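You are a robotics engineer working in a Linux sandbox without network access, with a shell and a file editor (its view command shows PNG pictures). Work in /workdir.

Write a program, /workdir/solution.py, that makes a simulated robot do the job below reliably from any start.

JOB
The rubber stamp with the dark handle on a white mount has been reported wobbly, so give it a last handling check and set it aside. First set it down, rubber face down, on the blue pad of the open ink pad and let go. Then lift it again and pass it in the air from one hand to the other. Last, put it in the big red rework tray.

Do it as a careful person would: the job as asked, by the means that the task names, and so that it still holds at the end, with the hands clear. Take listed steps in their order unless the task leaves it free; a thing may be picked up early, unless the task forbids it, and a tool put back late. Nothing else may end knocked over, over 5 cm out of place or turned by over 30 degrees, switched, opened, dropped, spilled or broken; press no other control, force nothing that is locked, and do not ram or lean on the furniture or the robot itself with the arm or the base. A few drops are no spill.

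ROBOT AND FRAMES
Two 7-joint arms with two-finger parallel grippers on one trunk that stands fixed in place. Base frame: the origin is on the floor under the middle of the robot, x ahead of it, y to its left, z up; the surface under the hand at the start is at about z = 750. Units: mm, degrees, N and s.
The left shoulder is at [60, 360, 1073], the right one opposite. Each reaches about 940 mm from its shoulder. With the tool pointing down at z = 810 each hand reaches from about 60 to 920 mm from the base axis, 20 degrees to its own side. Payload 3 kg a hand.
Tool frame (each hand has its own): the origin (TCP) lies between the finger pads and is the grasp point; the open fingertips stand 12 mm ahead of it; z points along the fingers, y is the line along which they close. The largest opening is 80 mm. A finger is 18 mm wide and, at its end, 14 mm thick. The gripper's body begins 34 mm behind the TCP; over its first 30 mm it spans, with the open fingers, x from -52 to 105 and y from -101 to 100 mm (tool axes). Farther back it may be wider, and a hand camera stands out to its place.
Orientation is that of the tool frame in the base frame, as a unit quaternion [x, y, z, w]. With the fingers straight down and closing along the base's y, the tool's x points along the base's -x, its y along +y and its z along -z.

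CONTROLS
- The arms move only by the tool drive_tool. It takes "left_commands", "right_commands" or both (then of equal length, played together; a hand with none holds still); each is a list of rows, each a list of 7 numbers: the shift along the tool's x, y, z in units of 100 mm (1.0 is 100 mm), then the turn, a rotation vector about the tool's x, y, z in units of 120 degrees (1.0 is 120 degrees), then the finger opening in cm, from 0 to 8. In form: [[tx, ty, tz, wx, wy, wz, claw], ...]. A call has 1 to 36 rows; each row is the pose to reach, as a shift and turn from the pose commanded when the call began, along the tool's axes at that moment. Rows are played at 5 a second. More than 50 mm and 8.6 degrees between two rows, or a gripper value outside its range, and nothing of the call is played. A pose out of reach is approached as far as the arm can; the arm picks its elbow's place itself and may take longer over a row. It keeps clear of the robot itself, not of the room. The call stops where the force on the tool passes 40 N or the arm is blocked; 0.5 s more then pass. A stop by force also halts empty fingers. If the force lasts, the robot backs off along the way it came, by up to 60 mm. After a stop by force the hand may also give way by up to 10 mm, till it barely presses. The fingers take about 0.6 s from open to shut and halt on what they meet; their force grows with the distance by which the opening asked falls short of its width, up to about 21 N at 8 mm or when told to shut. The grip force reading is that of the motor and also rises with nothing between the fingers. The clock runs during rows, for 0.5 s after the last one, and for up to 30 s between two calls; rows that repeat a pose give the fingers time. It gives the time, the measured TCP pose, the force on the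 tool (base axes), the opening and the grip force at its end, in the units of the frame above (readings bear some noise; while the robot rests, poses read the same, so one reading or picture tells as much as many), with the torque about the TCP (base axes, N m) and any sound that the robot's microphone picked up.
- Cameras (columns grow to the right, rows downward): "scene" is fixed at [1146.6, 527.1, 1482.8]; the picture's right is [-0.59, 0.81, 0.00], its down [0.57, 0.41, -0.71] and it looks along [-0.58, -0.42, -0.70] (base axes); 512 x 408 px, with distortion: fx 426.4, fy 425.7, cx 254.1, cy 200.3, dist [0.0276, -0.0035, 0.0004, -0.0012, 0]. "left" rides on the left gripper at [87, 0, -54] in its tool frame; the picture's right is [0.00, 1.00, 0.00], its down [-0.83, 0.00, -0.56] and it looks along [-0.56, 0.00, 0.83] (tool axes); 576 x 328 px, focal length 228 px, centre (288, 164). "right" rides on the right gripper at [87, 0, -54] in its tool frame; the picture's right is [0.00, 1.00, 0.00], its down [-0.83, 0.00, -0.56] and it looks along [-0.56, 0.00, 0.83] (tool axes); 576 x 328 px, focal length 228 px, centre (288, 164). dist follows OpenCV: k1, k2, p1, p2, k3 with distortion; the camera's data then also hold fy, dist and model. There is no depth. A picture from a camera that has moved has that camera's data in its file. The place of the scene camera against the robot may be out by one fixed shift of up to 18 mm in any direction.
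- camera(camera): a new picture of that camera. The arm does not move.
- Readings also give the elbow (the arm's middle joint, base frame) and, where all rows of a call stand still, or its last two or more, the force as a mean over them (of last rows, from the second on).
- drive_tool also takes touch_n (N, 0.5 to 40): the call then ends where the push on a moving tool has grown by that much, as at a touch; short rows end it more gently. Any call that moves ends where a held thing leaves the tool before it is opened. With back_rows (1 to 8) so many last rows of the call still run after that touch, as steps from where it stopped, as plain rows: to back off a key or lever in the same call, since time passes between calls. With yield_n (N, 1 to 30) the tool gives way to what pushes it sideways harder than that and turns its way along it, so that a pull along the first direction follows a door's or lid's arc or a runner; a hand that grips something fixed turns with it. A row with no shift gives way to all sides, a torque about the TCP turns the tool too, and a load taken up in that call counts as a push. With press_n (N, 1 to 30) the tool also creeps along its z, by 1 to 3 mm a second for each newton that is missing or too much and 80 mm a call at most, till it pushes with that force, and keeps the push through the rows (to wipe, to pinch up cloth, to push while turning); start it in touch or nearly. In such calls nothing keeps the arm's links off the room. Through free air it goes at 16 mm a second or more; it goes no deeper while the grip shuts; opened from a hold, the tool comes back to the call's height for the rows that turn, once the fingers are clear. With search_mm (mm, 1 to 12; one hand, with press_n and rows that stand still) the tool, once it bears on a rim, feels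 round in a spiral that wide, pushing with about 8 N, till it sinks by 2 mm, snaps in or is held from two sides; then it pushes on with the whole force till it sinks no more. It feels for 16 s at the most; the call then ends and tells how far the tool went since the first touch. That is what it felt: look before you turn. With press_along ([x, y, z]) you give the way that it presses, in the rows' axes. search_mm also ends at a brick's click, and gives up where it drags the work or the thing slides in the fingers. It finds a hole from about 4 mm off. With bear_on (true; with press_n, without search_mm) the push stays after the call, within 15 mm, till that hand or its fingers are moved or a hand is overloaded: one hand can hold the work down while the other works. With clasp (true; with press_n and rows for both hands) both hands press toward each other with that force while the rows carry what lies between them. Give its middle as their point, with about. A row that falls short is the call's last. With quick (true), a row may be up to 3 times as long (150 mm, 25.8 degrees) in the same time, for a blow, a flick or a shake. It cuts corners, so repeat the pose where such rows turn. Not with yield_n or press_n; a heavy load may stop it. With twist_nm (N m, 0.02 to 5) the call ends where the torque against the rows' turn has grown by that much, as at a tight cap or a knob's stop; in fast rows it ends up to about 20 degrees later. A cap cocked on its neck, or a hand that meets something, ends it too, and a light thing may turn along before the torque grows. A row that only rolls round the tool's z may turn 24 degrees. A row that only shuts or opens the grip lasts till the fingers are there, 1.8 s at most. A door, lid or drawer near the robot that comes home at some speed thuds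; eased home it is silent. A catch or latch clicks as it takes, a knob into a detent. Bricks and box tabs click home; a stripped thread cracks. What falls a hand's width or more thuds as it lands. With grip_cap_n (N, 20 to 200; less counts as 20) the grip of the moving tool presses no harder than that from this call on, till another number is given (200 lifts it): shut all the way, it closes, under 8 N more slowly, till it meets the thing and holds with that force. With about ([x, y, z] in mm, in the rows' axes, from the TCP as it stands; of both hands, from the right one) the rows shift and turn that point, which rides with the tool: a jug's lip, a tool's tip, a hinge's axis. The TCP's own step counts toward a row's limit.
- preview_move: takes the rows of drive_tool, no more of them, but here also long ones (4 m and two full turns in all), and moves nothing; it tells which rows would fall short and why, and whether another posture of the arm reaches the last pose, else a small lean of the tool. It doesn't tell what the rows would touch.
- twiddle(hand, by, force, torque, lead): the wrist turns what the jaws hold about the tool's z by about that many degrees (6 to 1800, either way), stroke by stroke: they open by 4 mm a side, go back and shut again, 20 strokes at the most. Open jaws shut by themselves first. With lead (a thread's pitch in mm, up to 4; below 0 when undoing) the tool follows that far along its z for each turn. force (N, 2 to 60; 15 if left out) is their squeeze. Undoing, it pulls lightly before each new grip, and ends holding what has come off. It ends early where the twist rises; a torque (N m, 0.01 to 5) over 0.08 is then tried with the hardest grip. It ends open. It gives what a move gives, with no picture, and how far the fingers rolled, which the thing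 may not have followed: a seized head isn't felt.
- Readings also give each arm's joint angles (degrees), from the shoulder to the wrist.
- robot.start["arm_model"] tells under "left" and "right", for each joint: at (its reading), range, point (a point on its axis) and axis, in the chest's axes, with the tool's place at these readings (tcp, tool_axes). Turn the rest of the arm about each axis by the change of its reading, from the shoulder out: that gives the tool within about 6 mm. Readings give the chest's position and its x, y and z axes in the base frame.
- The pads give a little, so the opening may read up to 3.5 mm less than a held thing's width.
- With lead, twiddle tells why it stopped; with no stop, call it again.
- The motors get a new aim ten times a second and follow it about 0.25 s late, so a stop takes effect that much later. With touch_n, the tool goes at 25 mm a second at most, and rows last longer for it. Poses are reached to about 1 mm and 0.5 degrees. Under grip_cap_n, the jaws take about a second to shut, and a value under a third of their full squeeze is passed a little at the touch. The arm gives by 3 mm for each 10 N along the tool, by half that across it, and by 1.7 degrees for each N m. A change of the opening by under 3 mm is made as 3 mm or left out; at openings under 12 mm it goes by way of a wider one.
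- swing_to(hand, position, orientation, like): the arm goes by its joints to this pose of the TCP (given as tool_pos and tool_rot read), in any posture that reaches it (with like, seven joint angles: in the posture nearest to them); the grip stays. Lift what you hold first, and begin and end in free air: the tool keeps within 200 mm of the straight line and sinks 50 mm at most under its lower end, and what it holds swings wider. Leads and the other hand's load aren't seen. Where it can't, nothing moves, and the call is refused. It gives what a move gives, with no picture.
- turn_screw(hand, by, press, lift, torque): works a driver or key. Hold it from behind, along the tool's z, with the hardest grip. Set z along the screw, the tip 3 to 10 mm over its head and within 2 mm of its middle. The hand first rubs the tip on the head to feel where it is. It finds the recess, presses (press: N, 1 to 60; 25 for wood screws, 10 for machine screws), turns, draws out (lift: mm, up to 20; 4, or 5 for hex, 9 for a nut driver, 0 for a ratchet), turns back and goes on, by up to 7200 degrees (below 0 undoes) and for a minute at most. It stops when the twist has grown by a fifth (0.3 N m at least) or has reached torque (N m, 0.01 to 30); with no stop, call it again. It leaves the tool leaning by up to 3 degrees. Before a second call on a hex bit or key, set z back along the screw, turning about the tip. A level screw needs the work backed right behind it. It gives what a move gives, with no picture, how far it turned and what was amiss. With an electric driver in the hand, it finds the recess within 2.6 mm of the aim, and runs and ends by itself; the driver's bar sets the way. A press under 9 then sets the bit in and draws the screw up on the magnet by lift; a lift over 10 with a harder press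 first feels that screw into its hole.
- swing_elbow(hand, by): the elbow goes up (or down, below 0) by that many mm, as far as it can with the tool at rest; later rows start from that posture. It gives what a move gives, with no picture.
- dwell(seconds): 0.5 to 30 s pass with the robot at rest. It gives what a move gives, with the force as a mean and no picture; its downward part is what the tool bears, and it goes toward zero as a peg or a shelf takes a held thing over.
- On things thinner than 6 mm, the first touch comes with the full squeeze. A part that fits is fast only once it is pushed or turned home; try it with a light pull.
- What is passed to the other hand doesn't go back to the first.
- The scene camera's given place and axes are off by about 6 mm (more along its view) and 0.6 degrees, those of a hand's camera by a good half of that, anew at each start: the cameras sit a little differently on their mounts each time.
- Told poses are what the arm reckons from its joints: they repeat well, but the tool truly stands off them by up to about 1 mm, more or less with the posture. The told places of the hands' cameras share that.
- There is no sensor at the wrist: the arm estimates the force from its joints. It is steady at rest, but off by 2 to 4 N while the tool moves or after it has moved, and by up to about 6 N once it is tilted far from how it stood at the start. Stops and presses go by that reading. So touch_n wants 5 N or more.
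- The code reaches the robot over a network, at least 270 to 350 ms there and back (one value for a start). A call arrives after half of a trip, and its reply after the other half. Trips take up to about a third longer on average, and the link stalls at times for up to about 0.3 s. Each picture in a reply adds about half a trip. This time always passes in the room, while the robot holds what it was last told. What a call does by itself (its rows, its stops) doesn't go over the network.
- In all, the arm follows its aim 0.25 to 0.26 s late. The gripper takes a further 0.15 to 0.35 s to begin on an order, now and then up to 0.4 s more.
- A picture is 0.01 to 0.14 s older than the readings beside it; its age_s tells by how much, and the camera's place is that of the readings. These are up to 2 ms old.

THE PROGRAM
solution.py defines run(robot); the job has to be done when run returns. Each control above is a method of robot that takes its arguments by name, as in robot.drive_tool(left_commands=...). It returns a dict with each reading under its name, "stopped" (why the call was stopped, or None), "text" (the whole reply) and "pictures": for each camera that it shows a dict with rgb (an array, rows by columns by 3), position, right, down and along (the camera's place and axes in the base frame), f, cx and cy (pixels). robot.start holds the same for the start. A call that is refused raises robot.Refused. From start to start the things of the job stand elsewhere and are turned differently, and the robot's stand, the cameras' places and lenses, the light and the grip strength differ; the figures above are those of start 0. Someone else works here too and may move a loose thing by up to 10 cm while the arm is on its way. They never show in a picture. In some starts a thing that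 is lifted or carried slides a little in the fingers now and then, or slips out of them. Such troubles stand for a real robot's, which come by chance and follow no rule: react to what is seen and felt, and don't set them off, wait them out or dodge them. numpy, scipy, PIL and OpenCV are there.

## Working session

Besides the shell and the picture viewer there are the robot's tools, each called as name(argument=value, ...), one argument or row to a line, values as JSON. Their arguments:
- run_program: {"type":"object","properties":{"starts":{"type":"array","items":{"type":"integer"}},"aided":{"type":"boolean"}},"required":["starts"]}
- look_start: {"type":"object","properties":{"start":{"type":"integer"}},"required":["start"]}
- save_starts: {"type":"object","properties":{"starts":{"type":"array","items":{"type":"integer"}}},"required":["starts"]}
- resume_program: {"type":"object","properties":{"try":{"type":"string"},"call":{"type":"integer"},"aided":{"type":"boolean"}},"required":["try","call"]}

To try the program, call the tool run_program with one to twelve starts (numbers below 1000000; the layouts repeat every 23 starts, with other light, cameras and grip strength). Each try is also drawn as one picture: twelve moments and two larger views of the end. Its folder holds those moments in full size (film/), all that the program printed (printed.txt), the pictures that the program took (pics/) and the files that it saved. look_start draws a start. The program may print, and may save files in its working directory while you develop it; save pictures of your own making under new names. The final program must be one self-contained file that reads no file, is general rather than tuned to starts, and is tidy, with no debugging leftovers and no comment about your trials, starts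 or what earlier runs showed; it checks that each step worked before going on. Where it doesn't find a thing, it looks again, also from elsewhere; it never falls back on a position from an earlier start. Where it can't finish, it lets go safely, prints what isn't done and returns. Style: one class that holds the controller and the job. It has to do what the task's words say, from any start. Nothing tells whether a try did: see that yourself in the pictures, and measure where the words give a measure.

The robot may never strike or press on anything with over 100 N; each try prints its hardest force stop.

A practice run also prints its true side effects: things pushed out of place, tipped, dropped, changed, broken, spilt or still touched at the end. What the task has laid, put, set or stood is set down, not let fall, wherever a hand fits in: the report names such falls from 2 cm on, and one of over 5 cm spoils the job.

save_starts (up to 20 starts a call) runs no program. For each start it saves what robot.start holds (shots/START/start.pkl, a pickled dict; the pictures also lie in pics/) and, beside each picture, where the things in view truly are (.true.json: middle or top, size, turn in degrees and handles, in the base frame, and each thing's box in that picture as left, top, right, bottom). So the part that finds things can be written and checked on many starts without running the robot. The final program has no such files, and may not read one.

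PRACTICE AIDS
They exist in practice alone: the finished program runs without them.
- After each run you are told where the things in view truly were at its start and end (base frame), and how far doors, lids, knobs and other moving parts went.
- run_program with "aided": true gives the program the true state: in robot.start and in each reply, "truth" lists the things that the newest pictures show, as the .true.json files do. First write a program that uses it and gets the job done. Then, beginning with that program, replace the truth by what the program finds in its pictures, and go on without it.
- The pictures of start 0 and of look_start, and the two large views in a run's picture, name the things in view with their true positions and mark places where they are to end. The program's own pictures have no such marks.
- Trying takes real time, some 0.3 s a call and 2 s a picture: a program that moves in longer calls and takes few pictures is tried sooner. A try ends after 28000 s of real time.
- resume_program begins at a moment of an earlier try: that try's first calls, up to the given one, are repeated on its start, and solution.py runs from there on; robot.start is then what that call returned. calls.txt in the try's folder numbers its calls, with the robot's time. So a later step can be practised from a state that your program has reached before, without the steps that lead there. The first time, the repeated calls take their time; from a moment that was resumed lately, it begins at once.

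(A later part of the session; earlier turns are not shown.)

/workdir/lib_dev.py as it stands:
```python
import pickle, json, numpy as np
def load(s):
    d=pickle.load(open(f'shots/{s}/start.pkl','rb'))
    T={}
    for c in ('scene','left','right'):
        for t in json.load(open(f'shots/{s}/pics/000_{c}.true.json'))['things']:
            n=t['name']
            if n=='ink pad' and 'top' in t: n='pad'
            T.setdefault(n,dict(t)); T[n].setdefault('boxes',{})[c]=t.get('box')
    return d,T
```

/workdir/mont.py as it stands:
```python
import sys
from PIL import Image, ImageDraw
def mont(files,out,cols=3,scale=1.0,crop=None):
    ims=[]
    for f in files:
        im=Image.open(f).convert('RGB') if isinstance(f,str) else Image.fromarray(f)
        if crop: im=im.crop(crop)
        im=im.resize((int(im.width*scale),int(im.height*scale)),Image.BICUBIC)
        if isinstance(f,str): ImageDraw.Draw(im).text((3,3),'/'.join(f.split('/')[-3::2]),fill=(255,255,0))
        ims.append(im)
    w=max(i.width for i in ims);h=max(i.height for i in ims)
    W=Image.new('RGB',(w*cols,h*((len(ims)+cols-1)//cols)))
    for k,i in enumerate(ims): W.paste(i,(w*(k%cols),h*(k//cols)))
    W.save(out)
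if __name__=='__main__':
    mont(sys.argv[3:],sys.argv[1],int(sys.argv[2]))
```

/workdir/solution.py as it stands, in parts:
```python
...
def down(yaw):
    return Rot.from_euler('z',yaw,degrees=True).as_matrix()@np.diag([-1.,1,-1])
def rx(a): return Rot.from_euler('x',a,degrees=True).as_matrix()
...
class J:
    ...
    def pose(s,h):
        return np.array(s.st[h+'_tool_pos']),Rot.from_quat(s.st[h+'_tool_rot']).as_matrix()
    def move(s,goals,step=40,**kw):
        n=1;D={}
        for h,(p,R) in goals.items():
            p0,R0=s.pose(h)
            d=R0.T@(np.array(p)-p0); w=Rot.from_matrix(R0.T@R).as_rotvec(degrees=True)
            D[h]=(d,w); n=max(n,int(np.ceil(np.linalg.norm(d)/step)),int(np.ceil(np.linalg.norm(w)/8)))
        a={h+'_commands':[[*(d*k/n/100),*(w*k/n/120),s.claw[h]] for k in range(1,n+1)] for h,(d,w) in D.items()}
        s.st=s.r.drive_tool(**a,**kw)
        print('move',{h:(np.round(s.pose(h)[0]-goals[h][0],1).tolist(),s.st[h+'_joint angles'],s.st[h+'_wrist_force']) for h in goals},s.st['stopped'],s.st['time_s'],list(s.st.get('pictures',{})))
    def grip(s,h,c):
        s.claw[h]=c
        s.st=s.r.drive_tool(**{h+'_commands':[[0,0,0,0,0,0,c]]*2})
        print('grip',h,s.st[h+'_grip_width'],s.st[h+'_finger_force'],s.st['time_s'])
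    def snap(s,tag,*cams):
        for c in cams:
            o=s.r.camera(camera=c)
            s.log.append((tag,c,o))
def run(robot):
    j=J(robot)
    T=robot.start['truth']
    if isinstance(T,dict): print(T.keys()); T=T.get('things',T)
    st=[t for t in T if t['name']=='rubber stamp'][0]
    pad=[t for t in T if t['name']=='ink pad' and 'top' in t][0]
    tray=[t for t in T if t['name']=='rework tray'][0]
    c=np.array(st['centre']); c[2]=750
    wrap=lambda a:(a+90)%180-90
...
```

View /workdir/pics/a.png

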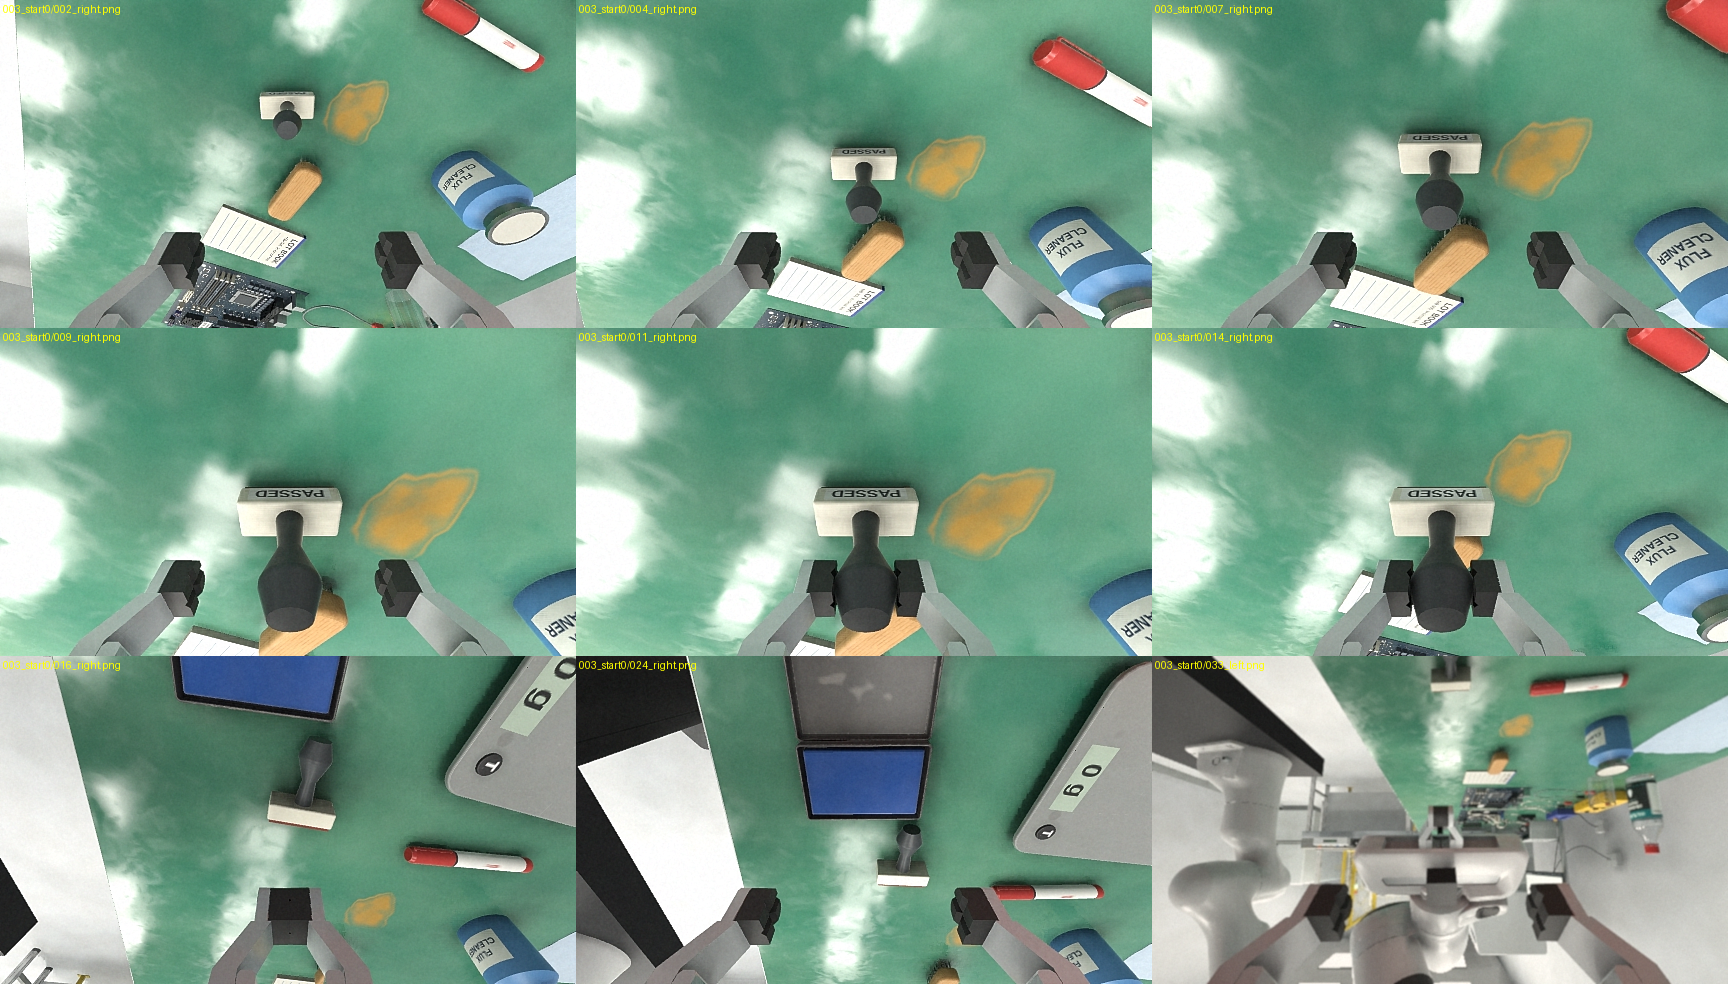

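```bash
cd /workdir; python3 - <<'E'
from mont import mont
from PIL import Image
ims=[Image.open('runs/003_start0/pics/009_right.png').crop((210,140,370,320)).resize((800,900),Image.BICUBIC),
Image.open('runs/003_start0/pics/016_right.png').crop((255,70,350,177)).resize((800,900),Image.BICUBIC)]
W=Image.new('RGB',(1600,900)); W.paste(ims[0],(0,0)); W.paste(ims[1],(800,0)); W.save('pics/a.png')
E
python3 - <<'E'
import re
s=open('/workdir/solution.py').read()
head=s[:s.index('def run(robot)')]
head=head.replace("print('move',{h:(np.round(s.pose(h)[0]-goals[h][0],1).tolist(),s.st[h+'_joint angles'],s.st[h+'_wrist_force']) for h in goals},s.st['stopped'],s.st['time_s'],list(s.st.get('pictures',{})))",
"""if s.st['stopped'] and 'left the tool' in s.st['stopped']:
            print('LOST',s.st['time_s'],s.st['stopped'][:40],[s.st[h+'_tool_pos'] for h in goals]); s.r.dwell(seconds=1); s.snap('lost','right','left','scene'); raise StopIteration""")
head=head.replace("s.log.append((tag,c,o))","""s.log.append((tag,c,o))
            for t in o['truth']:
                if t['name']=='rubber stamp' and c!='scene':
                    p,R=s.pose(c); print(tag,c,o['time_s'],np.round(R.T@(np.array(t['centre'])-p),1),t['tilt'],o[c+'_grip_width'])""")
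body='''
def find(j,name,key,cam='scene'):
    o=j.r.camera(camera=cam)
    return [t for t in o['truth'] if t['name']==name and key in t][0]
def job(j,robot):
    T=robot.start['truth']
    st=[t for t in T if t['name']=='rubber stamp'][0]
    pad=[t for t in T if t['name']=='ink pad' and 'top' in t][0]
    tray=[t for t in T if t['name']=='rework tray'][0]
    wrap=lambda a:(a+50)%180-50
    j.move({'left':([450,350,1080],down(0))})
    for z in (200,100):
        c=np.array(st['centre']); c[2]=750
        R=down(wrap(st['yaw']+90))
        j.move({'right':(c+[0,0,z],R)}); j.snap('near','right')
        st=[t for t in j.log[-1][2]['truth'] if t['name']=='rubber stamp'][0]
    c=np.array(st['centre']); c[2]=750
    j.move({'right':(c+[0,0,100],R)})
    j.move({'right':(c+[0,0,60],R)}); j.snap('at','right')
    j.grip('right',0); j.snap('held','right')
    j.move({'right':(c+[0,0,110],R)}); j.snap('held','right')
    R=down(wrap(pad['yaw']+90)); p=np.array(pad['top'])
    j.move({'right':(p+[0,0,100],R)}); j.snap('overpad','right')
    pad=[t for t in j.log[-1][2]['truth'] if t['name']=='ink pad' and 'top' in t][0]
    print('pad moved',np.array(pad['top'])-p)
    R=down(wrap(pad['yaw']+90)); p=np.array(pad['top'])
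    j.move({'right':(p+[0,0,72],R)})
    j.move({'right':(p+[0,0,52],R)},step=3,touch_n=5); j.snap('onpad','right')
    j.grip('right',8)
    j.move({'right':(p+[0,0,110],R)}); j.snap('onpad','right')
    j.move({'right':(p+[0,0,60],R)})
    j.grip('right',0)
    j.move({'right':(p+[0,0,140],R)}); j.snap('held','right')
    RR=rx(45)@down(90); RL=rx(-45)@down(-90)
    H=np.array([550,-20,930.]); M=H+RR[:,2]*49
    j.move({'right':(H,RR),'left':(M-RL[:,2]*150,RL)}); j.snap('ho','right','left')
    j.move({'left':(M-RL[:,2]*60,RL)}); j.snap('ho','right','left')
    j.move({'left':(M-RL[:,2]*3,RL)},step=15,touch_n=8); j.snap('ho','right','left','scene')
    j.grip('left',0); j.grip('right',8)
    j.move({'right':(H-RR[:,2]*60,RR)},step=20);j.snap('ho2','right','left')
    j.move({'right':(H-RR[:,2]*200,RR)})
    t=np.array(tray['centre']); t[2]=757; t[0]=min(t[0],760)
    R=down(-30)
    j.move({'left':(t+[0,0,130],R)});j.snap('tray','left')
    j.move({'left':(t+[0,0,30],R)});j.snap('tray','left')
    j.move({'left':(t+[0,0,5],R)},step=3,touch_n=5);j.snap('tray','left')
    print('touch',j.st['left_tool_pos'])
    j.grip('left',8)
    j.move({'left':(t+[0,0,150],R)});j.snap('tray','left','scene')
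def run(robot):
    j=J(robot)
    try: job(j,robot)
    except StopIteration: pass
    pickle.dump(j.log,open('log.pkl','wb'))
'''
open('/workdir/solution.py','w').write(head+body)
E
```

```text
(no output)
```

View /workdir/pics/a.png

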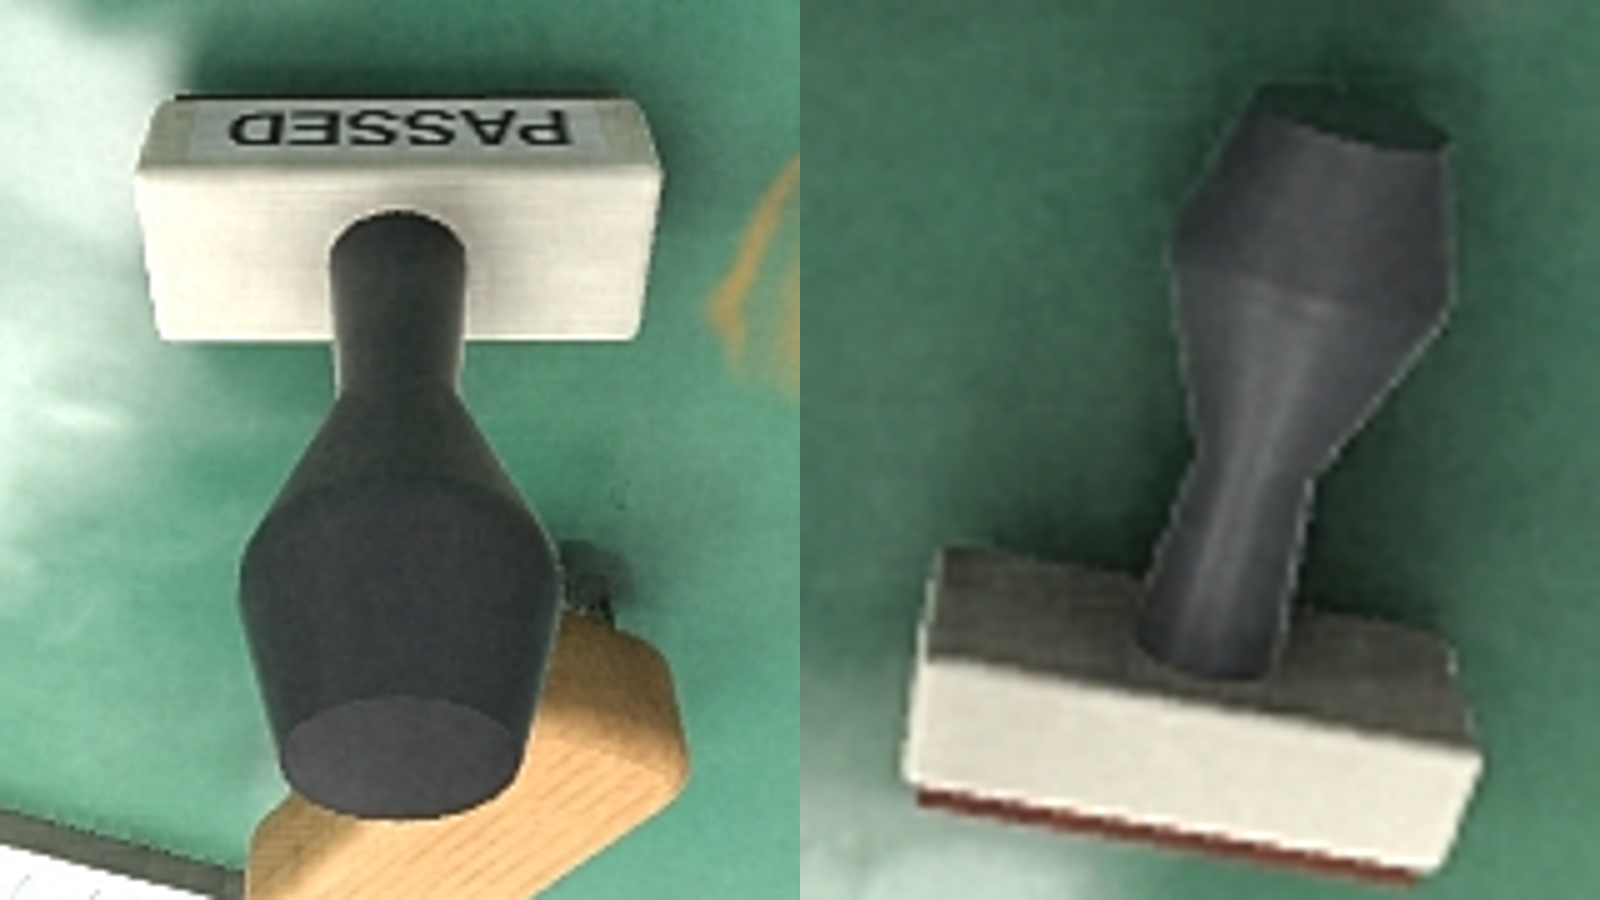

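run_program(
  starts=[1,2,3,4,5,6],
  aided=true,
)

```text
start 1: the program crashed; ended at 5 s after 3 calls; force stops 0; side effects: none; picture: runs/004_start1/film.png
truly, at the start (base frame, mm): rubber stamp middle [622.0, -242.0, 787.0], turned 12.0 degrees; ink pad top [463.0, -11.0, 764.0], turned 97.0 degrees; rework tray middle [505.0, 323.0, 785.0], turned -10.0 degrees; bench brush middle [650.0, -380.0, 767.0], turned -90.0 degrees; marker pen middle [710.0, -130.0, 759.0], turned -172.0 degrees; flux cleaner wick pot middle [840.0, -250.0, 799.0], turned 180.0 degrees; parts scale tare button middle [644.0, -35.0, 769.0], slid to -0.0 (shut 0.0, open 2.0); lot book middle [655.0, -520.0, 753.0], turned -90.0 degrees; parts scale middle [730.0, 20.0, 759.0], turned -90.0 degrees; ink pad middle [427.0, -15.0, 758.0], turned 97.0 degrees
truly, at the end (base frame, mm): rubber stamp middle [622.0, -242.0, 787.0], turned 12.0 degrees; ink pad top [463.0, -11.0, 764.0], turned 97.0 degrees; rework tray middle [505.0, 323.0, 785.0], turned -10.0 degrees; bench brush middle [650.0, -380.0, 767.0], turned -90.0 degrees; marker pen middle [710.0, -130.0, 759.0], turned -172.0 degrees; flux cleaner wick pot middle [840.0, -250.0, 799.0], turned 180.0 degrees; parts scale tare button middle [644.0, -35.0, 769.0], slid to -0.0 (shut 0.0, open 2.0); parts scale middle [730.0, 20.0, 759.0], turned -90.0 degrees; lot book middle [655.0, -520.0, 753.0], turned -90.0 degrees; ink pad middle [427.0, -15.0, 758.0], turned 97.0 degrees
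truly, parts that move: parts scale tare button slides from 0 (shut) to 2 (open) mm: -0 at the start, -0 to -0 on the way, -0 at the end
Traceback (most recent call last):
  File "solution.py", line 84, in run
    try: job(j,robot)
         ~~~^^^^^^^^^
  File "solution.py", line 47, in job
    j.move({'right':(c+[0,0,z],R)}); j.snap('near','right')
                                     ~~~~~~^^^^^^^^^^^^^^^^
  File "solution.py", line 32, in snap
    p,R=s.pose(c); print(tag,c,o['time_s'],np.round(R.T@(np.array(t['centre'])-p),1),t['tilt'],o[c+'_grip_width'])
                               ~^^^^^^^^^^
KeyError: 'time_s'

start 2: the program crashed; ended at 5 s after 3 calls; force stops 0; side effects: none; picture: runs/004_start2/film.png
truly, at the start (base frame, mm): rubber stamp middle [544.0, -321.0, 787.0], turned 40.0 degrees; ink pad top [496.0, -97.0, 764.0], turned -25.0 degrees; rework tray middle [560.0, 355.0, 785.0], turned -160.0 degrees; bench brush middle [700.0, -380.0, 767.0], turned -90.0 degrees; marker pen middle [760.0, -130.0, 759.0], turned -172.0 degrees; ink pad middle [511.0, -64.0, 758.0], turned -25.0 degrees; parts scale tare button middle [694.0, -35.0, 769.0], slid to -0.0 (shut 0.0, open 2.0); flux cleaner wick pot middle [890.0, -250.0, 799.0], turned 180.0 degrees
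truly, at the end (base frame, mm): rubber stamp middle [544.0, -321.0, 787.0], turned 40.0 degrees; ink pad top [496.0, -97.0, 764.0], turned -25.0 degrees; rework tray middle [560.0, 355.0, 785.0], turned -160.0 degrees; bench brush middle [700.0, -380.0, 767.0], turned -90.0 degrees; ink pad middle [511.0, -64.0, 758.0], turned -25.0 degrees; lot book middle [705.0, -520.0, 753.0], turned -90.0 degrees; marker pen middle [760.0, -130.0, 759.0], turned -172.0 degrees; parts scale tare button middle [694.0, -35.0, 769.0], slid to -0.0 (shut 0.0, open 2.0); flux cleaner wick pot middle [890.0, -250.0, 799.0], turned 180.0 degrees
truly, parts that move: parts scale tare button slides from 0 (shut) to 2 (open) mm: -0 at the start, -0 to -0 on the way, -0 at the end
Traceback (most recent call last):
  File "solution.py", line 84, in run
    try: job(j,robot)
         ~~~^^^^^^^^^
  File "solution.py", line 47, in job
    j.move({'right':(c+[0,0,z],R)}); j.snap('near','right')
                                     ~~~~~~^^^^^^^^^^^^^^^^
  File "solution.py", line 32, in snap
    p,R=s.pose(c); print(tag,c,o['time_s'],np.round(R.T@(np.array(t['centre'])-p),1),t['tilt'],o[c+'_grip_width'])
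                               ~^^^^^^^^^^
KeyError: 'time_s'

start 3: the program crashed; ended at 5 s after 3 calls; force stops 0; side effects: none; picture: runs/004_start3/film.png
truly, at the start (base frame, mm): rubber stamp middle [360.0, -235.0, 787.0], turned 174.0 degrees; ink pad top [442.0, -17.0, 764.0], turned -163.0 degrees; rework tray middle [670.0, 335.0, 785.0], turned -171.0 degrees; bench brush middle [650.0, -380.0, 767.0], turned -90.0 degrees; marker pen middle [710.0, -130.0, 759.0], turned -172.0 degrees; flux cleaner wick pot middle [840.0, -250.0, 799.0], turned 180.0 degrees; parts scale tare button middle [644.0, -35.0, 769.0], slid to -0.0 (shut 0.0, open 2.0); ink pad middle [452.0, -52.0, 758.0], turned -163.0 degrees; lot book middle [655.0, -520.0, 753.0], turned -90.0 degrees; parts scale middle [730.0, 20.0, 759.0], turned -90.0 degrees
truly, at the end (base frame, mm): rubber stamp middle [360.0, -235.0, 787.0], turned 174.0 degrees; ink pad top [442.0, -17.0, 764.0], turned -163.0 degrees; rework tray middle [670.0, 335.0, 785.0], turned -171.0 degrees; ink pad middle [452.0, -52.0, 758.0], turned -163.0 degrees; bench brush middle [650.0, -380.0, 767.0], turned -90.0 degrees; parts scale tare button middle [644.0, -35.0, 769.0], slid to -0.0 (shut 0.0, open 2.0); marker pen middle [710.0, -130.0, 759.0], turned -172.0 degrees
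truly, parts that move: parts scale tare button slides from 0 (shut) to 2 (open) mm: -0 at the start, -0 to -0 on the way, -0 at the end
Traceback (most recent call last):
  File "solution.py", line 84, in run
    try: job(j,robot)
         ~~~^^^^^^^^^
  File "solution.py", line 47, in job
    j.move({'right':(c+[0,0,z],R)}); j.snap('near','right')
                                     ~~~~~~^^^^^^^^^^^^^^^^
  File "solution.py", line 32, in snap
    p,R=s.pose(c); print(tag,c,o['time_s'],np.round(R.T@(np.array(t['centre'])-p),1),t['tilt'],o[c+'_grip_width'])
                               ~^^^^^^^^^^
KeyError: 'time_s'

start 4: the program crashed; ended at 4 s after 3 calls; force stops 0; side effects: none; picture: runs/004_start4/film.png
truly, at the start (base frame, mm): rubber stamp middle [409.0, -296.0, 787.0], turned 70.0 degrees; ink pad top [577.0, -251.0, 764.0], turned 5.0 degrees; rework tray middle [765.0, 349.0, 785.0], turned 173.0 degrees; ink pad middle [574.0, -215.0, 758.0], turned 5.0 degrees; bench brush middle [700.0, -380.0, 767.0], turned -90.0 degrees; marker pen middle [760.0, -130.0, 759.0], turned -172.0 degrees; parts scale tare button middle [694.0, -35.0, 769.0], slid to -0.0 (shut 0.0, open 2.0); lot book middle [705.0, -520.0, 753.0], turned -90.0 degrees
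truly, at the end (base frame, mm): rubber stamp middle [409.0, -296.0, 787.0], turned 70.0 degrees; ink pad top [577.0, -251.0, 764.0], turned 5.0 degrees; rework tray middle [765.0, 349.0, 785.0], turned 173.0 degrees; ink pad middle [574.0, -215.0, 758.0], turned 5.0 degrees; bench brush middle [700.0, -380.0, 767.0], turned -90.0 degrees; lot book middle [705.0, -520.0, 753.0], turned -90.0 degrees; parts scale tare button middle [694.0, -35.0, 769.0], slid to -0.0 (shut 0.0, open 2.0); marker pen middle [760.0, -130.0, 759.0], turned -172.0 degrees
truly, parts that move: parts scale tare button slides from 0 (shut) to 2 (open) mm: -0 at the start, -0 to -0 on the way, -0 at the end
Traceback (most recent call last):
  File "solution.py", line 84, in run
    try: job(j,robot)
         ~~~^^^^^^^^^
  File "solution.py", line 47, in job
    j.move({'right':(c+[0,0,z],R)}); j.snap('near','right')
                                     ~~~~~~^^^^^^^^^^^^^^^^
  File "solution.py", line 32, in snap
    p,R=s.pose(c); print(tag,c,o['time_s'],np.round(R.T@(np.array(t['centre'])-p),1),t['tilt'],o[c+'_grip_width'])
                               ~^^^^^^^^^^
KeyError: 'time_s'

start 5: the program crashed; ended at 5 s after 3 calls; force stops 0; side effects: none; picture: runs/004_start5/film.png
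truly, at the start (base frame, mm): rubber stamp middle [749.0, -172.0, 787.0], turned 145.0 degrees; ink pad top [553.0, -26.0, 764.0], turned 77.0 degrees; rework tray middle [587.0, 416.0, 785.0], turned 0.0 degrees; bench brush middle [750.0, -330.0, 767.0], turned -90.0 degrees; marker pen middle [810.0, -80.0, 759.0], turned -172.0 degrees; ink pad middle [518.0, -17.0, 758.0], turned 77.0 degrees; parts scale tare button middle [744.0, 15.0, 769.0], slid to -0.0 (shut 0.0, open 2.0); flux cleaner wick pot middle [940.0, -200.0, 799.0], turned 180.0 degrees; parts scale middle [830.0, 70.0, 759.0], turned -90.0 degrees; lot book middle [755.0, -470.0, 753.0], turned -90.0 degrees
truly, at the end (base frame, mm): rubber stamp middle [749.0, -172.0, 787.0], turned 145.0 degrees; ink pad top [553.0, -26.0, 764.0], turned 77.0 degrees; rework tray middle [587.0, 416.0, 785.0], turned 0.0 degrees; marker pen middle [810.0, -80.0, 759.0], turned -172.0 degrees; bench brush middle [750.0, -330.0, 767.0], turned -90.0 degrees; flux cleaner wick pot middle [940.0, -200.0, 799.0], turned 180.0 degrees; parts scale tare button middle [744.0, 15.0, 769.0], slid to -0.0 (shut 0.0, open 2.0); parts scale middle [830.0, 70.0, 759.0], turned -90.0 degrees; ink pad middle [518.0, -17.0, 758.0], turned 77.0 degrees; lot book middle [755.0, -470.0, 753.0], turned -90.0 degrees; brass standoff middle [1079.0, 48.0, 767.0], turned -155.0 degrees; brass standoff middle [1079.0, 69.0, 767.0], turned -173.0 degrees
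truly, parts that move: parts scale tare button slides from 0 (shut) to 2 (open) mm: -0 at the start, -0 to -0 on the way, -0 at the end
Traceback (most recent call last):
  File "solution.py", line 84, in run
    try: job(j,robot)
         ~~~^^^^^^^^^
  File "solution.py", line 47, in job
    j.move({'right':(c+[0,0,z],R)}); j.snap('near','right')
                                     ~~~~~~^^^^^^^^^^^^^^^^
  File "solution.py", line 32, in snap
    p,R=s.pose(c); print(tag,c,o['time_s'],np.round(R.T@(np.array(t['centre'])-p),1),t['tilt'],o[c+'_grip_width'])
                               ~^^^^^^^^^^
KeyError: 'time_s'

start 6: the program crashed; ended at 5 s after 3 calls; force stops 0; side effects: none; picture: runs/004_start6/film.png
truly, at the start (base frame, mm): rubber stamp middle [668.0, -246.0, 787.0], turned 90.0 degrees; ink pad top [460.0, -115.0, 764.0], turned 5.0 degrees; rework tray middle [665.0, 345.0, 785.0], turned -100.0 degrees; ink pad middle [457.0, -79.0, 758.0], turned 5.0 degrees; parts scale middle [780.0, 20.0, 759.0], turned -90.0 degrees; parts scale tare button middle [694.0, -35.0, 769.0], slid to -0.0 (shut 0.0, open 2.0); bench brush middle [700.0, -380.0, 767.0], turned -90.0 degrees
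truly, at the end (base frame, mm): rubber stamp middle [668.0, -246.0, 787.0], turned 90.0 degrees; rework tray middle [665.0, 345.0, 785.0], turned -100.0 degrees; bench brush middle [700.0, -380.0, 767.0], turned -90.0 degrees; marker pen middle [760.0, -130.0, 759.0], turned -172.0 degrees; flux cleaner wick pot middle [890.0, -250.0, 799.0], turned 180.0 degrees; parts scale tare button middle [694.0, -35.0, 769.0], slid to -0.0 (shut 0.0, open 2.0); ink pad middle [457.0, -79.0, 758.0], turned 5.0 degrees; lot book middle [705.0, -520.0, 753.0], turned -90.0 degrees; parts scale middle [780.0, 20.0, 759.0], turned -90.0 degrees
truly, parts that move: parts scale tare button slides from 0 (shut) to 2 (open) mm: -0 at the start, -0 to -0 on the way, -0 at the end
Traceback (most recent call last):
  File "solution.py", line 84, in run
    try: job(j,robot)
         ~~~^^^^^^^^^
  File "solution.py", line 47, in job
    j.move({'right':(c+[0,0,z],R)}); j.snap('near','right')
                                     ~~~~~~^^^^^^^^^^^^^^^^
  File "solution.py", line 32, in snap
    p,R=s.pose(c); print(tag,c,o['time_s'],np.round(R.T@(np.array(t['centre'])-p),1),t['tilt'],o[c+'_grip_width'])
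                               ~^^^^^^^^^^
KeyError: 'time_s'
```

```bash
cd /workdir; sed -i "s/o\['time_s'\]/s.st['time_s']/; s/o\[c+'_grip_width'\]/s.st[c+'_grip_width']/" solution.py; python3 -c "
import pickle
L=pickle.load(open('runs/003_start0/log.pkl','rb'))
print(L[0][2].keys(), L[0][2]['text'][:300]); print([t for t in L[6][2]['truth'] if 'stamp' in t['name']])"
```

```text
dict_keys(['stopped', 'text', 'taken', 'truth', 'pictures']) taken
[{'name': 'rubber stamp', 'centre': [565.0, -39.0, 763.0], 'size': [58.0, 27.0, 74.0], 'yaw': -177.0, 'tilt': 89, 'foot_top_z': [749.0, 777.0]}]
```

run_program(
  starts=[1,2,3,4,5],
  aided=true,
)

```text
start 1: the program ran to its end; ended at 66 s after 50 calls; force stops 0; side effects: none; picture: runs/005_start1/film.png
truly, at the start (base frame, mm): rubber stamp middle [622.0, -242.0, 787.0], turned 12.0 degrees; ink pad top [463.0, -11.0, 764.0], turned 97.0 degrees; rework tray middle [505.0, 323.0, 785.0], turned -10.0 degrees; bench brush middle [650.0, -380.0, 767.0], turned -90.0 degrees; marker pen middle [710.0, -130.0, 759.0], turned -172.0 degrees; flux cleaner wick pot middle [840.0, -250.0, 799.0], turned 180.0 degrees; parts scale tare button middle [644.0, -35.0, 769.0], slid to -0.0 (shut 0.0, open 2.0); lot book middle [655.0, -520.0, 753.0], turned -90.0 degrees; parts scale middle [730.0, 20.0, 759.0], turned -90.0 degrees; ink pad middle [427.0, -15.0, 758.0], turned 97.0 degrees
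truly, at the end (base frame, mm): rubber stamp middle [526.0, 310.0, 767.0], turned 60.0 degrees; ink pad top [463.0, -11.0, 764.0], turned 97.0 degrees; rework tray middle [505.0, 323.0, 785.0], turned -10.0 degrees; parts scale tare button middle [644.0, -35.0, 769.0], slid to -0.0 (shut 0.0, open 2.0); marker pen middle [710.0, -130.0, 759.0], turned -172.0 degrees; ink pad middle [427.0, -15.0, 758.0], turned 97.0 degrees; bench brush middle [650.0, -380.0, 767.0], turned -90.0 degrees; parts scale middle [730.0, 20.0, 759.0], turned -90.0 degrees; flux cleaner wick pot middle [840.0, -250.0, 799.0], turned 180.0 degrees
truly, parts that move: parts scale tare button slides from 0 (shut) to 2 (open) mm: -0 at the start, -0 to -0 on the way, -0 at the end
near right 4.6 [ -0.4  -0.4 163.2] 0 79.9
near right 6.6 [ 1.   0.7 63.2] 0 79.9
at right 9.2 [ 0.8  0.3 24. ] 0 79.9
grip right 25.7 19.8 11.8
held right 11.8 [ 0.7  0.1 23.2] 0 25.7
held right 13.6 [ 0.4 -0.2 23.6] 0 25.7
overpad right 17.5 [ 2.2  0.5 23.5] 0 25.7
pad moved [0. 0. 0.]
onpad right 21.2 [ 1.2  0.2 23.3] 1 25.7
grip right 79.6 0.1 23.7
onpad right 24.9 [ 1.   0.2 72.6] 0 79.6
grip right 25.7 20.3 29.2
held right 30.5 [ 2.3  0.5 23.3] 0 25.7
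ho right 35.3 [ 1.6  0.4 22.8] 45 25.7
ho left 35.3 [-27.3  -0.2 151.3] 45 79.9
ho right 37.8 [ 1.9  0.1 24.1] 45 25.7
ho left 37.8 [-24.7   1.6  61.8] 45 79.9
ho right 42.2 [ 2.4  0.1 22.9] 45 25.7
ho left 42.2 [-25.6  -1.4   5.4] 45 79.9
grip left 57.8 20.0 47.0
grip right 79.9 0.2 48.9
ho2 right 50.7 [ 2.3 -1.3 82.9] 45 79.9
ho2 left 50.7 [-25.5   0.    5.1] 45 57.8
tray left 56.3 [-25.8  -0.5   4.8] 89 57.8
tray left 58.3 [-24.7  -0.1   5.1] 90 57.8
tray left 61.1 [-25.5  -0.5   5.2] 90 57.8
touch [505.1, 323.1, 772.2]
grip left 79.7 0.0 63.1
tray left 64.8 [-24.8  -1.  139.7] 89 79.7

start 2: the program ran to its end; ended at 62 s after 50 calls; force stops 0; side effects: none; picture: runs/005_start2/film.png
truly, at the start (base frame, mm): rubber stamp middle [544.0, -321.0, 787.0], turned 40.0 degrees; ink pad top [496.0, -97.0, 764.0], turned -25.0 degrees; rework tray middle [560.0, 355.0, 785.0], turned -160.0 degrees; bench brush middle [700.0, -380.0, 767.0], turned -90.0 degrees; marker pen middle [760.0, -130.0, 759.0], turned -172.0 degrees; ink pad middle [511.0, -64.0, 758.0], turned -25.0 degrees; parts scale tare button middle [694.0, -35.0, 769.0], slid to -0.0 (shut 0.0, open 2.0); flux cleaner wick pot middle [890.0, -250.0, 799.0], turned 180.0 degrees
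truly, at the end (base frame, mm): rubber stamp middle [584.0, 342.0, 767.0], turned -119.0 degrees; ink pad top [496.0, -97.0, 764.0], turned -25.0 degrees; rework tray middle [560.0, 355.0, 785.0], turned -160.0 degrees; ink pad middle [511.0, -64.0, 758.0], turned -25.0 degrees; parts scale tare button middle [694.0, -35.0, 769.0], slid to -0.0 (shut 0.0, open 2.0); marker pen middle [760.0, -130.0, 759.0], turned -172.0 degrees; bench brush middle [700.0, -380.0, 767.0], turned -90.0 degrees; parts scale middle [780.0, 20.0, 759.0], turned -90.0 degrees; flux cleaner wick pot middle [890.0, -250.0, 799.0], turned 180.0 degrees
truly, parts that move: parts scale tare button slides from 0 (shut) to 2 (open) mm: -0 at the start, -0 to -0 on the way, -0 at the end
near right 4.2 [  0.8   0.3 163.4] 0 80.0
near right 6.1 [-0.4 -0.6 63.5] 0 80.0
at right 8.7 [-0.5  0.5 22.9] 0 80.0
grip right 25.4 23.9 11.1
held right 11.1 [-0.5  0.6 23.1] 1 25.4
held right 12.8 [-0.6 -0.9 23.2] 1 25.1
overpad right 17.1 [-0.6  1.8 22. ] 4 25.4
pad moved [0. 0. 0.]
onpad right 20.5 [ 0.1  1.7 21.7] 4 25.4
grip right 80.0 0.1 23.0
onpad right 24.3 [-0.4  4.5 73. ] 0 80.0
grip right 25.4 24.0 28.0
held right 29.5 [-0.4  1.6 20.9] 5 25.4
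ho right 33.5 [ 0.1  3.2 21.1] 45 25.4
ho left 33.5 [-28.   -2.8 149.6] 45 80.0
ho right 35.8 [ 0.3  2.8 20.9] 45 25.4
ho left 35.8 [-28.3  -1.1  60.1] 45 80.0
ho right 39.8 [ 0.1  2.9 20.9] 45 25.4
ho left 39.8 [-27.6  -1.7   2.8] 45 80.0
grip left 58.6 24.1 43.7
grip right 80.0 0.0 45.8
ho2 right 47.2 [ 0.5 -1.2 80.5] 45 80.0
ho2 left 47.2 [-28.4   2.5   3.7] 45 58.6
tray left 52.5 [-28.    1.9   3.5] 89 58.6
tray left 54.3 [-26.6  -0.    3.1] 90 57.7
tray left 57.2 [-26.8   0.1   3.8] 90 57.7
touch [560.8, 355.4, 770.7]
grip left 79.7 0.0 59.4
tray left 61.0 [-28.3   1.6 139.9] 89 79.7

start 3: the program ran to its end; ended at 63 s after 50 calls; force stops 0; side effects: none; picture: runs/005_start3/film.png
truly, at the start (base frame, mm): rubber stamp middle [360.0, -235.0, 787.0], turned 174.0 degrees; ink pad top [442.0, -17.0, 764.0], turned -163.0 degrees; rework tray middle [670.0, 335.0, 785.0], turned -171.0 degrees; bench brush middle [650.0, -380.0, 767.0], turned -90.0 degrees; marker pen middle [710.0, -130.0, 759.0], turned -172.0 degrees; flux cleaner wick pot middle [840.0, -250.0, 799.0], turned 180.0 degrees; parts scale tare button middle [644.0, -35.0, 769.0], slid to -0.0 (shut 0.0, open 2.0); ink pad middle [452.0, -52.0, 758.0], turned -163.0 degrees; lot book middle [655.0, -520.0, 753.0], turned -90.0 degrees; parts scale middle [730.0, 20.0, 759.0], turned -90.0 degrees
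truly, at the end (base frame, mm): rubber stamp middle [692.0, 322.0, 767.0], turned -119.0 degrees; ink pad top [442.0, -17.0, 764.0], turned -163.0 degrees; rework tray middle [670.0, 335.0, 785.0], turned -171.0 degrees; parts scale tare button middle [644.0, -35.0, 769.0], slid to -0.0 (shut 0.0, open 2.0); marker pen middle [710.0, -130.0, 759.0], turned -172.0 degrees; parts scale middle [730.0, 20.0, 759.0], turned -90.0 degrees; ink pad middle [452.0, -52.0, 758.0], turned -163.0 degrees; bench brush middle [650.0, -380.0, 767.0], turned -90.0 degrees; flux cleaner wick pot middle [840.0, -250.0, 799.0], turned 180.0 degrees
truly, parts that move: parts scale tare button slides from 0 (shut) to 2 (open) mm: -0 at the start, -0 to -0 on the way, -0 at the end
near right 4.4 [  0.4   0.8 162.8] 0 80.0
near right 6.5 [-0.3 -0.6 63.7] 0 80.0
at right 9.4 [-0.5  0.5 22.6] 0 80.0
grip right 24.8 34.0 12.0
held right 12.0 [-0.5  0.4 22.6] 0 24.8
held right 13.8 [-0.7  0.9 21.7] 1 24.8
overpad right 16.4 [-0.6  0.8 22.7] 0 24.8
pad moved [0. 0. 0.]
onpad right 19.9 [-0.9  0.  23. ] 1 24.8
grip right 79.8 0.1 22.5
onpad right 23.8 [ 0.1  0.6 72.9] 0 79.8
grip right 25.1 34.3 28.0
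held right 29.3 [-0.8  1.2 22. ] 1 25.1
ho right 33.3 [ 0.4  1.  23.1] 45 25.1
ho left 33.3 [-25.7  -1.3 149.9] 45 80.0
ho right 35.8 [ 0.6  0.7 23.1] 45 25.1
ho left 35.8 [-27.3  -1.1  60.5] 45 80.0
ho right 40.1 [ 0.5  0.8 22.9] 45 25.1
ho left 40.1 [-25.5  -0.6   2.3] 45 80.0
grip left 57.5 33.9 43.8
grip right 80.0 0.1 45.7
ho2 right 47.2 [-0.6 -0.3 83.3] 45 80.0
ho2 left 47.2 [-26.    0.4   2.2] 45 57.5
tray left 52.8 [-25.9   0.6   2.5] 90 57.5
tray left 54.8 [-25.6  -0.9   1.9] 90 57.5
tray left 58.1 [-25.2  -0.1   1.5] 90 57.5
touch [670.2, 334.7, 769.4]
grip left 79.6 0.0 60.4
tray left 62.1 [-25.4   0.2 139.3] 89 79.6

start 4: the program ran to its end; ended at 64 s after 50 calls; force stops 0; side effects: none; picture: runs/005_start4/film.png
truly, at the start (base frame, mm): rubber stamp middle [409.0, -296.0, 787.0], turned 70.0 degrees; ink pad top [577.0, -251.0, 764.0], turned 5.0 degrees; rework tray middle [765.0, 349.0, 785.0], turned 173.0 degrees; ink pad middle [574.0, -215.0, 758.0], turned 5.0 degrees; bench brush middle [700.0, -380.0, 767.0], turned -90.0 degrees; marker pen middle [760.0, -130.0, 759.0], turned -172.0 degrees; parts scale tare button middle [694.0, -35.0, 769.0], slid to -0.0 (shut 0.0, open 2.0); lot book middle [705.0, -520.0, 753.0], turned -90.0 degrees
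truly, at the end (base frame, mm): rubber stamp middle [782.0, 335.0, 767.0], turned -120.0 degrees; ink pad top [577.0, -251.0, 764.0], turned 5.0 degrees; rework tray middle [765.0, 349.0, 785.0], turned 173.0 degrees; ink pad middle [574.0, -215.0, 758.0], turned 5.0 degrees; parts scale tare button middle [694.0, -35.0, 769.0], slid to -0.0 (shut 0.0, open 2.0); parts scale middle [780.0, 20.0, 759.0], turned -90.0 degrees; marker pen middle [760.0, -130.0, 759.0], turned -172.0 degrees; bench brush middle [700.0, -380.0, 767.0], turned -90.0 degrees; flux cleaner wick pot middle [890.0, -250.0, 799.0], turned 180.0 degrees
truly, parts that move: parts scale tare button slides from 0 (shut) to 2 (open) mm: -0 at the start, -0 to -0 on the way, -0 at the end
near right 3.4 [-1.000e-01 -8.000e-01  1.627e+02] 0 80.0
near right 5.3 [-0.6  0.7 63.6] 0 80.0
at right 8.2 [ 0.4  0.5 22.9] 0 80.0
grip right 25.2 25.8 10.8
held right 10.8 [ 0.3  0.8 23.1] 0 25.2
held right 12.6 [-0.3  0.3 22.6] 1 25.2
overpad right 17.0 [-0.1  1.2 24. ] 0 25.2
pad moved [0. 0. 0.]
onpad right 20.7 [ 0.2  0.5 23. ] 0 25.2
grip right 79.5 0.0 23.0
onpad right 24.3 [-0.3  0.7 72.7] 0 79.5
grip right 25.2 25.8 28.1
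held right 29.3 [ 0.   0.3 22.7] 1 25.1
ho right 33.4 [ 0.2  0.9 23.3] 45 25.2
ho left 33.4 [-26.5  -2.  150.3] 45 80.0
ho right 36.0 [ 0.1  0.3 23.3] 45 25.2
ho left 36.0 [-27.6   0.4  58.7] 45 80.0
ho right 40.1 [-0.   0.6 23.3] 45 25.2
ho left 40.1 [-26.1  -1.3   3.3] 45 80.0
grip left 57.6 26.2 44.0
grip right 79.8 0.1 46.3
ho2 right 47.8 [-0.4  0.3 82. ] 45 79.8
ho2 left 47.8 [-26.7   0.    2.7] 45 57.6
tray left 53.5 [-26.2  -0.1   3.1] 90 57.6
tray left 55.4 [-26.4  -0.6   3.3] 90 57.6
tray left 58.6 [-26.5  -0.4   3.3] 90 57.6
touch [760.2, 349.6, 770.2]
grip left 79.6 0.0 60.8
tray left 62.5 [-26.1  -1.7 139.3] 89 79.6

start 5: the program ran to its end; ended at 64 s after 50 calls; force stops 0; side effects: none; picture: runs/005_start5/film.png
truly, at the start (base frame, mm): rubber stamp middle [749.0, -172.0, 787.0], turned 145.0 degrees; ink pad top [553.0, -26.0, 764.0], turned 77.0 degrees; rework tray middle [587.0, 416.0, 785.0], turned 0.0 degrees; bench brush middle [750.0, -330.0, 767.0], turned -90.0 degrees; marker pen middle [810.0, -80.0, 759.0], turned -172.0 degrees; ink pad middle [518.0, -17.0, 758.0], turned 77.0 degrees; parts scale tare button middle [744.0, 15.0, 769.0], slid to -0.0 (shut 0.0, open 2.0); flux cleaner wick pot middle [940.0, -200.0, 799.0], turned 180.0 degrees; parts scale middle [830.0, 70.0, 759.0], turned -90.0 degrees; lot book middle [755.0, -470.0, 753.0], turned -90.0 degrees
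truly, at the end (base frame, mm): rubber stamp middle [611.0, 402.0, 767.0], turned -121.0 degrees; ink pad top [553.0, -25.0, 764.0], turned 77.0 degrees; rework tray middle [587.0, 416.0, 785.0], turned 0.0 degrees; ink pad middle [518.0, -17.0, 758.0], turned 77.0 degrees; parts scale tare button middle [744.0, 15.0, 769.0], slid to -0.0 (shut 0.0, open 2.0); marker pen middle [810.0, -80.0, 759.0], turned -172.0 degrees; parts scale middle [830.0, 70.0, 759.0], turned -90.0 degrees
truly, parts that move: parts scale tare button slides from 0 (shut) to 2 (open) mm: -0 at the start, -0 to -0 on the way, -0 at the end
near right 4.6 [-1.000e-01 -4.000e-01  1.629e+02] 0 80.0
near right 6.5 [ 0.5  0.6 63.6] 0 80.0
at right 9.2 [-1.  -0.8 23.3] 0 80.0
grip right 25.6 21.3 11.5
held right 11.5 [-0.4  0.1 23.4] 1 25.6
held right 13.2 [-1.   0.4 22.5] 1 25.6
overpad right 16.5 [-0.9 -0.3 22.8] 1 25.6
pad moved [0. 0. 0.]
onpad right 20.0 [-0.9 -1.1 23.5] 1 25.6
grip right 79.6 0.1 22.4
onpad right 23.6 [-1.8 -0.5 72.3] 0 79.6
grip right 25.6 21.1 27.3
held right 28.5 [ 0.2 -0.6 23.2] 2 25.2
ho right 33.4 [-0.2 -0.4 22.8] 45 25.2
ho left 33.4 [-26.8   2.  150.5] 45 80.0
ho right 35.8 [ 0.1 -0.9 22.8] 45 25.2
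ho left 35.8 [-26.3   2.3  59.3] 45 80.0
ho right 40.0 [-0.1 -0.7 22.8] 45 25.2
ho left 40.0 [-26.8   0.4   3.7] 45 80.0
grip left 57.6 20.8 43.6
grip right 80.0 0.1 45.7
ho2 right 47.1 [-0.6 -0.7 81.7] 45 80.0
ho2 left 47.1 [-27.1  -0.4   3.8] 45 57.6
tray left 53.5 [-26.9  -0.1   4.1] 90 57.6
tray left 56.2 [-27.1  -1.    4.1] 90 57.6
tray left 59.1 [-27.7  -0.8   4.3] 90 57.6
touch [587.4, 416.5, 771.2]
grip left 79.6 0.1 61.2
tray left 62.8 [-28.    0.  139.3] 89 79.6
```

```bash
cd /workdir; python3 - <<'E'
from lib_dev import *
from mont import mont
import cv2
ims=[]
for s in (0,3,4,7,9,13):
    d,T=load(s)
    for c in ('right',):
        im=d['pictures'][c]['rgb']
        ims.append(np.hstack([im[215:315,125:225],im[215:315,351:451]]))
mont(ims,'pics/a.png',2,4.0)
E
python3 mont.py pics/b.png 3 runs/005_start1/pics/*_left.png; ls runs/005_start1/pics/*.png | xargs -n1 basename | tr '\n' ' '
```

```text
000_left.png 000_right.png 000_scene.png 003_right.png 006_right.png 009_right.png 012_right.png 014_right.png 017_right.png 020_right.png 024_right.png 029_right.png 032_right.png 033_left.png 035_right.png 036_left.png 039_right.png 040_left.png 041_scene.png 046_right.png 047_left.png 051_left.png 053_left.png 055_left.png 059_left.png 060_scene.png 
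```

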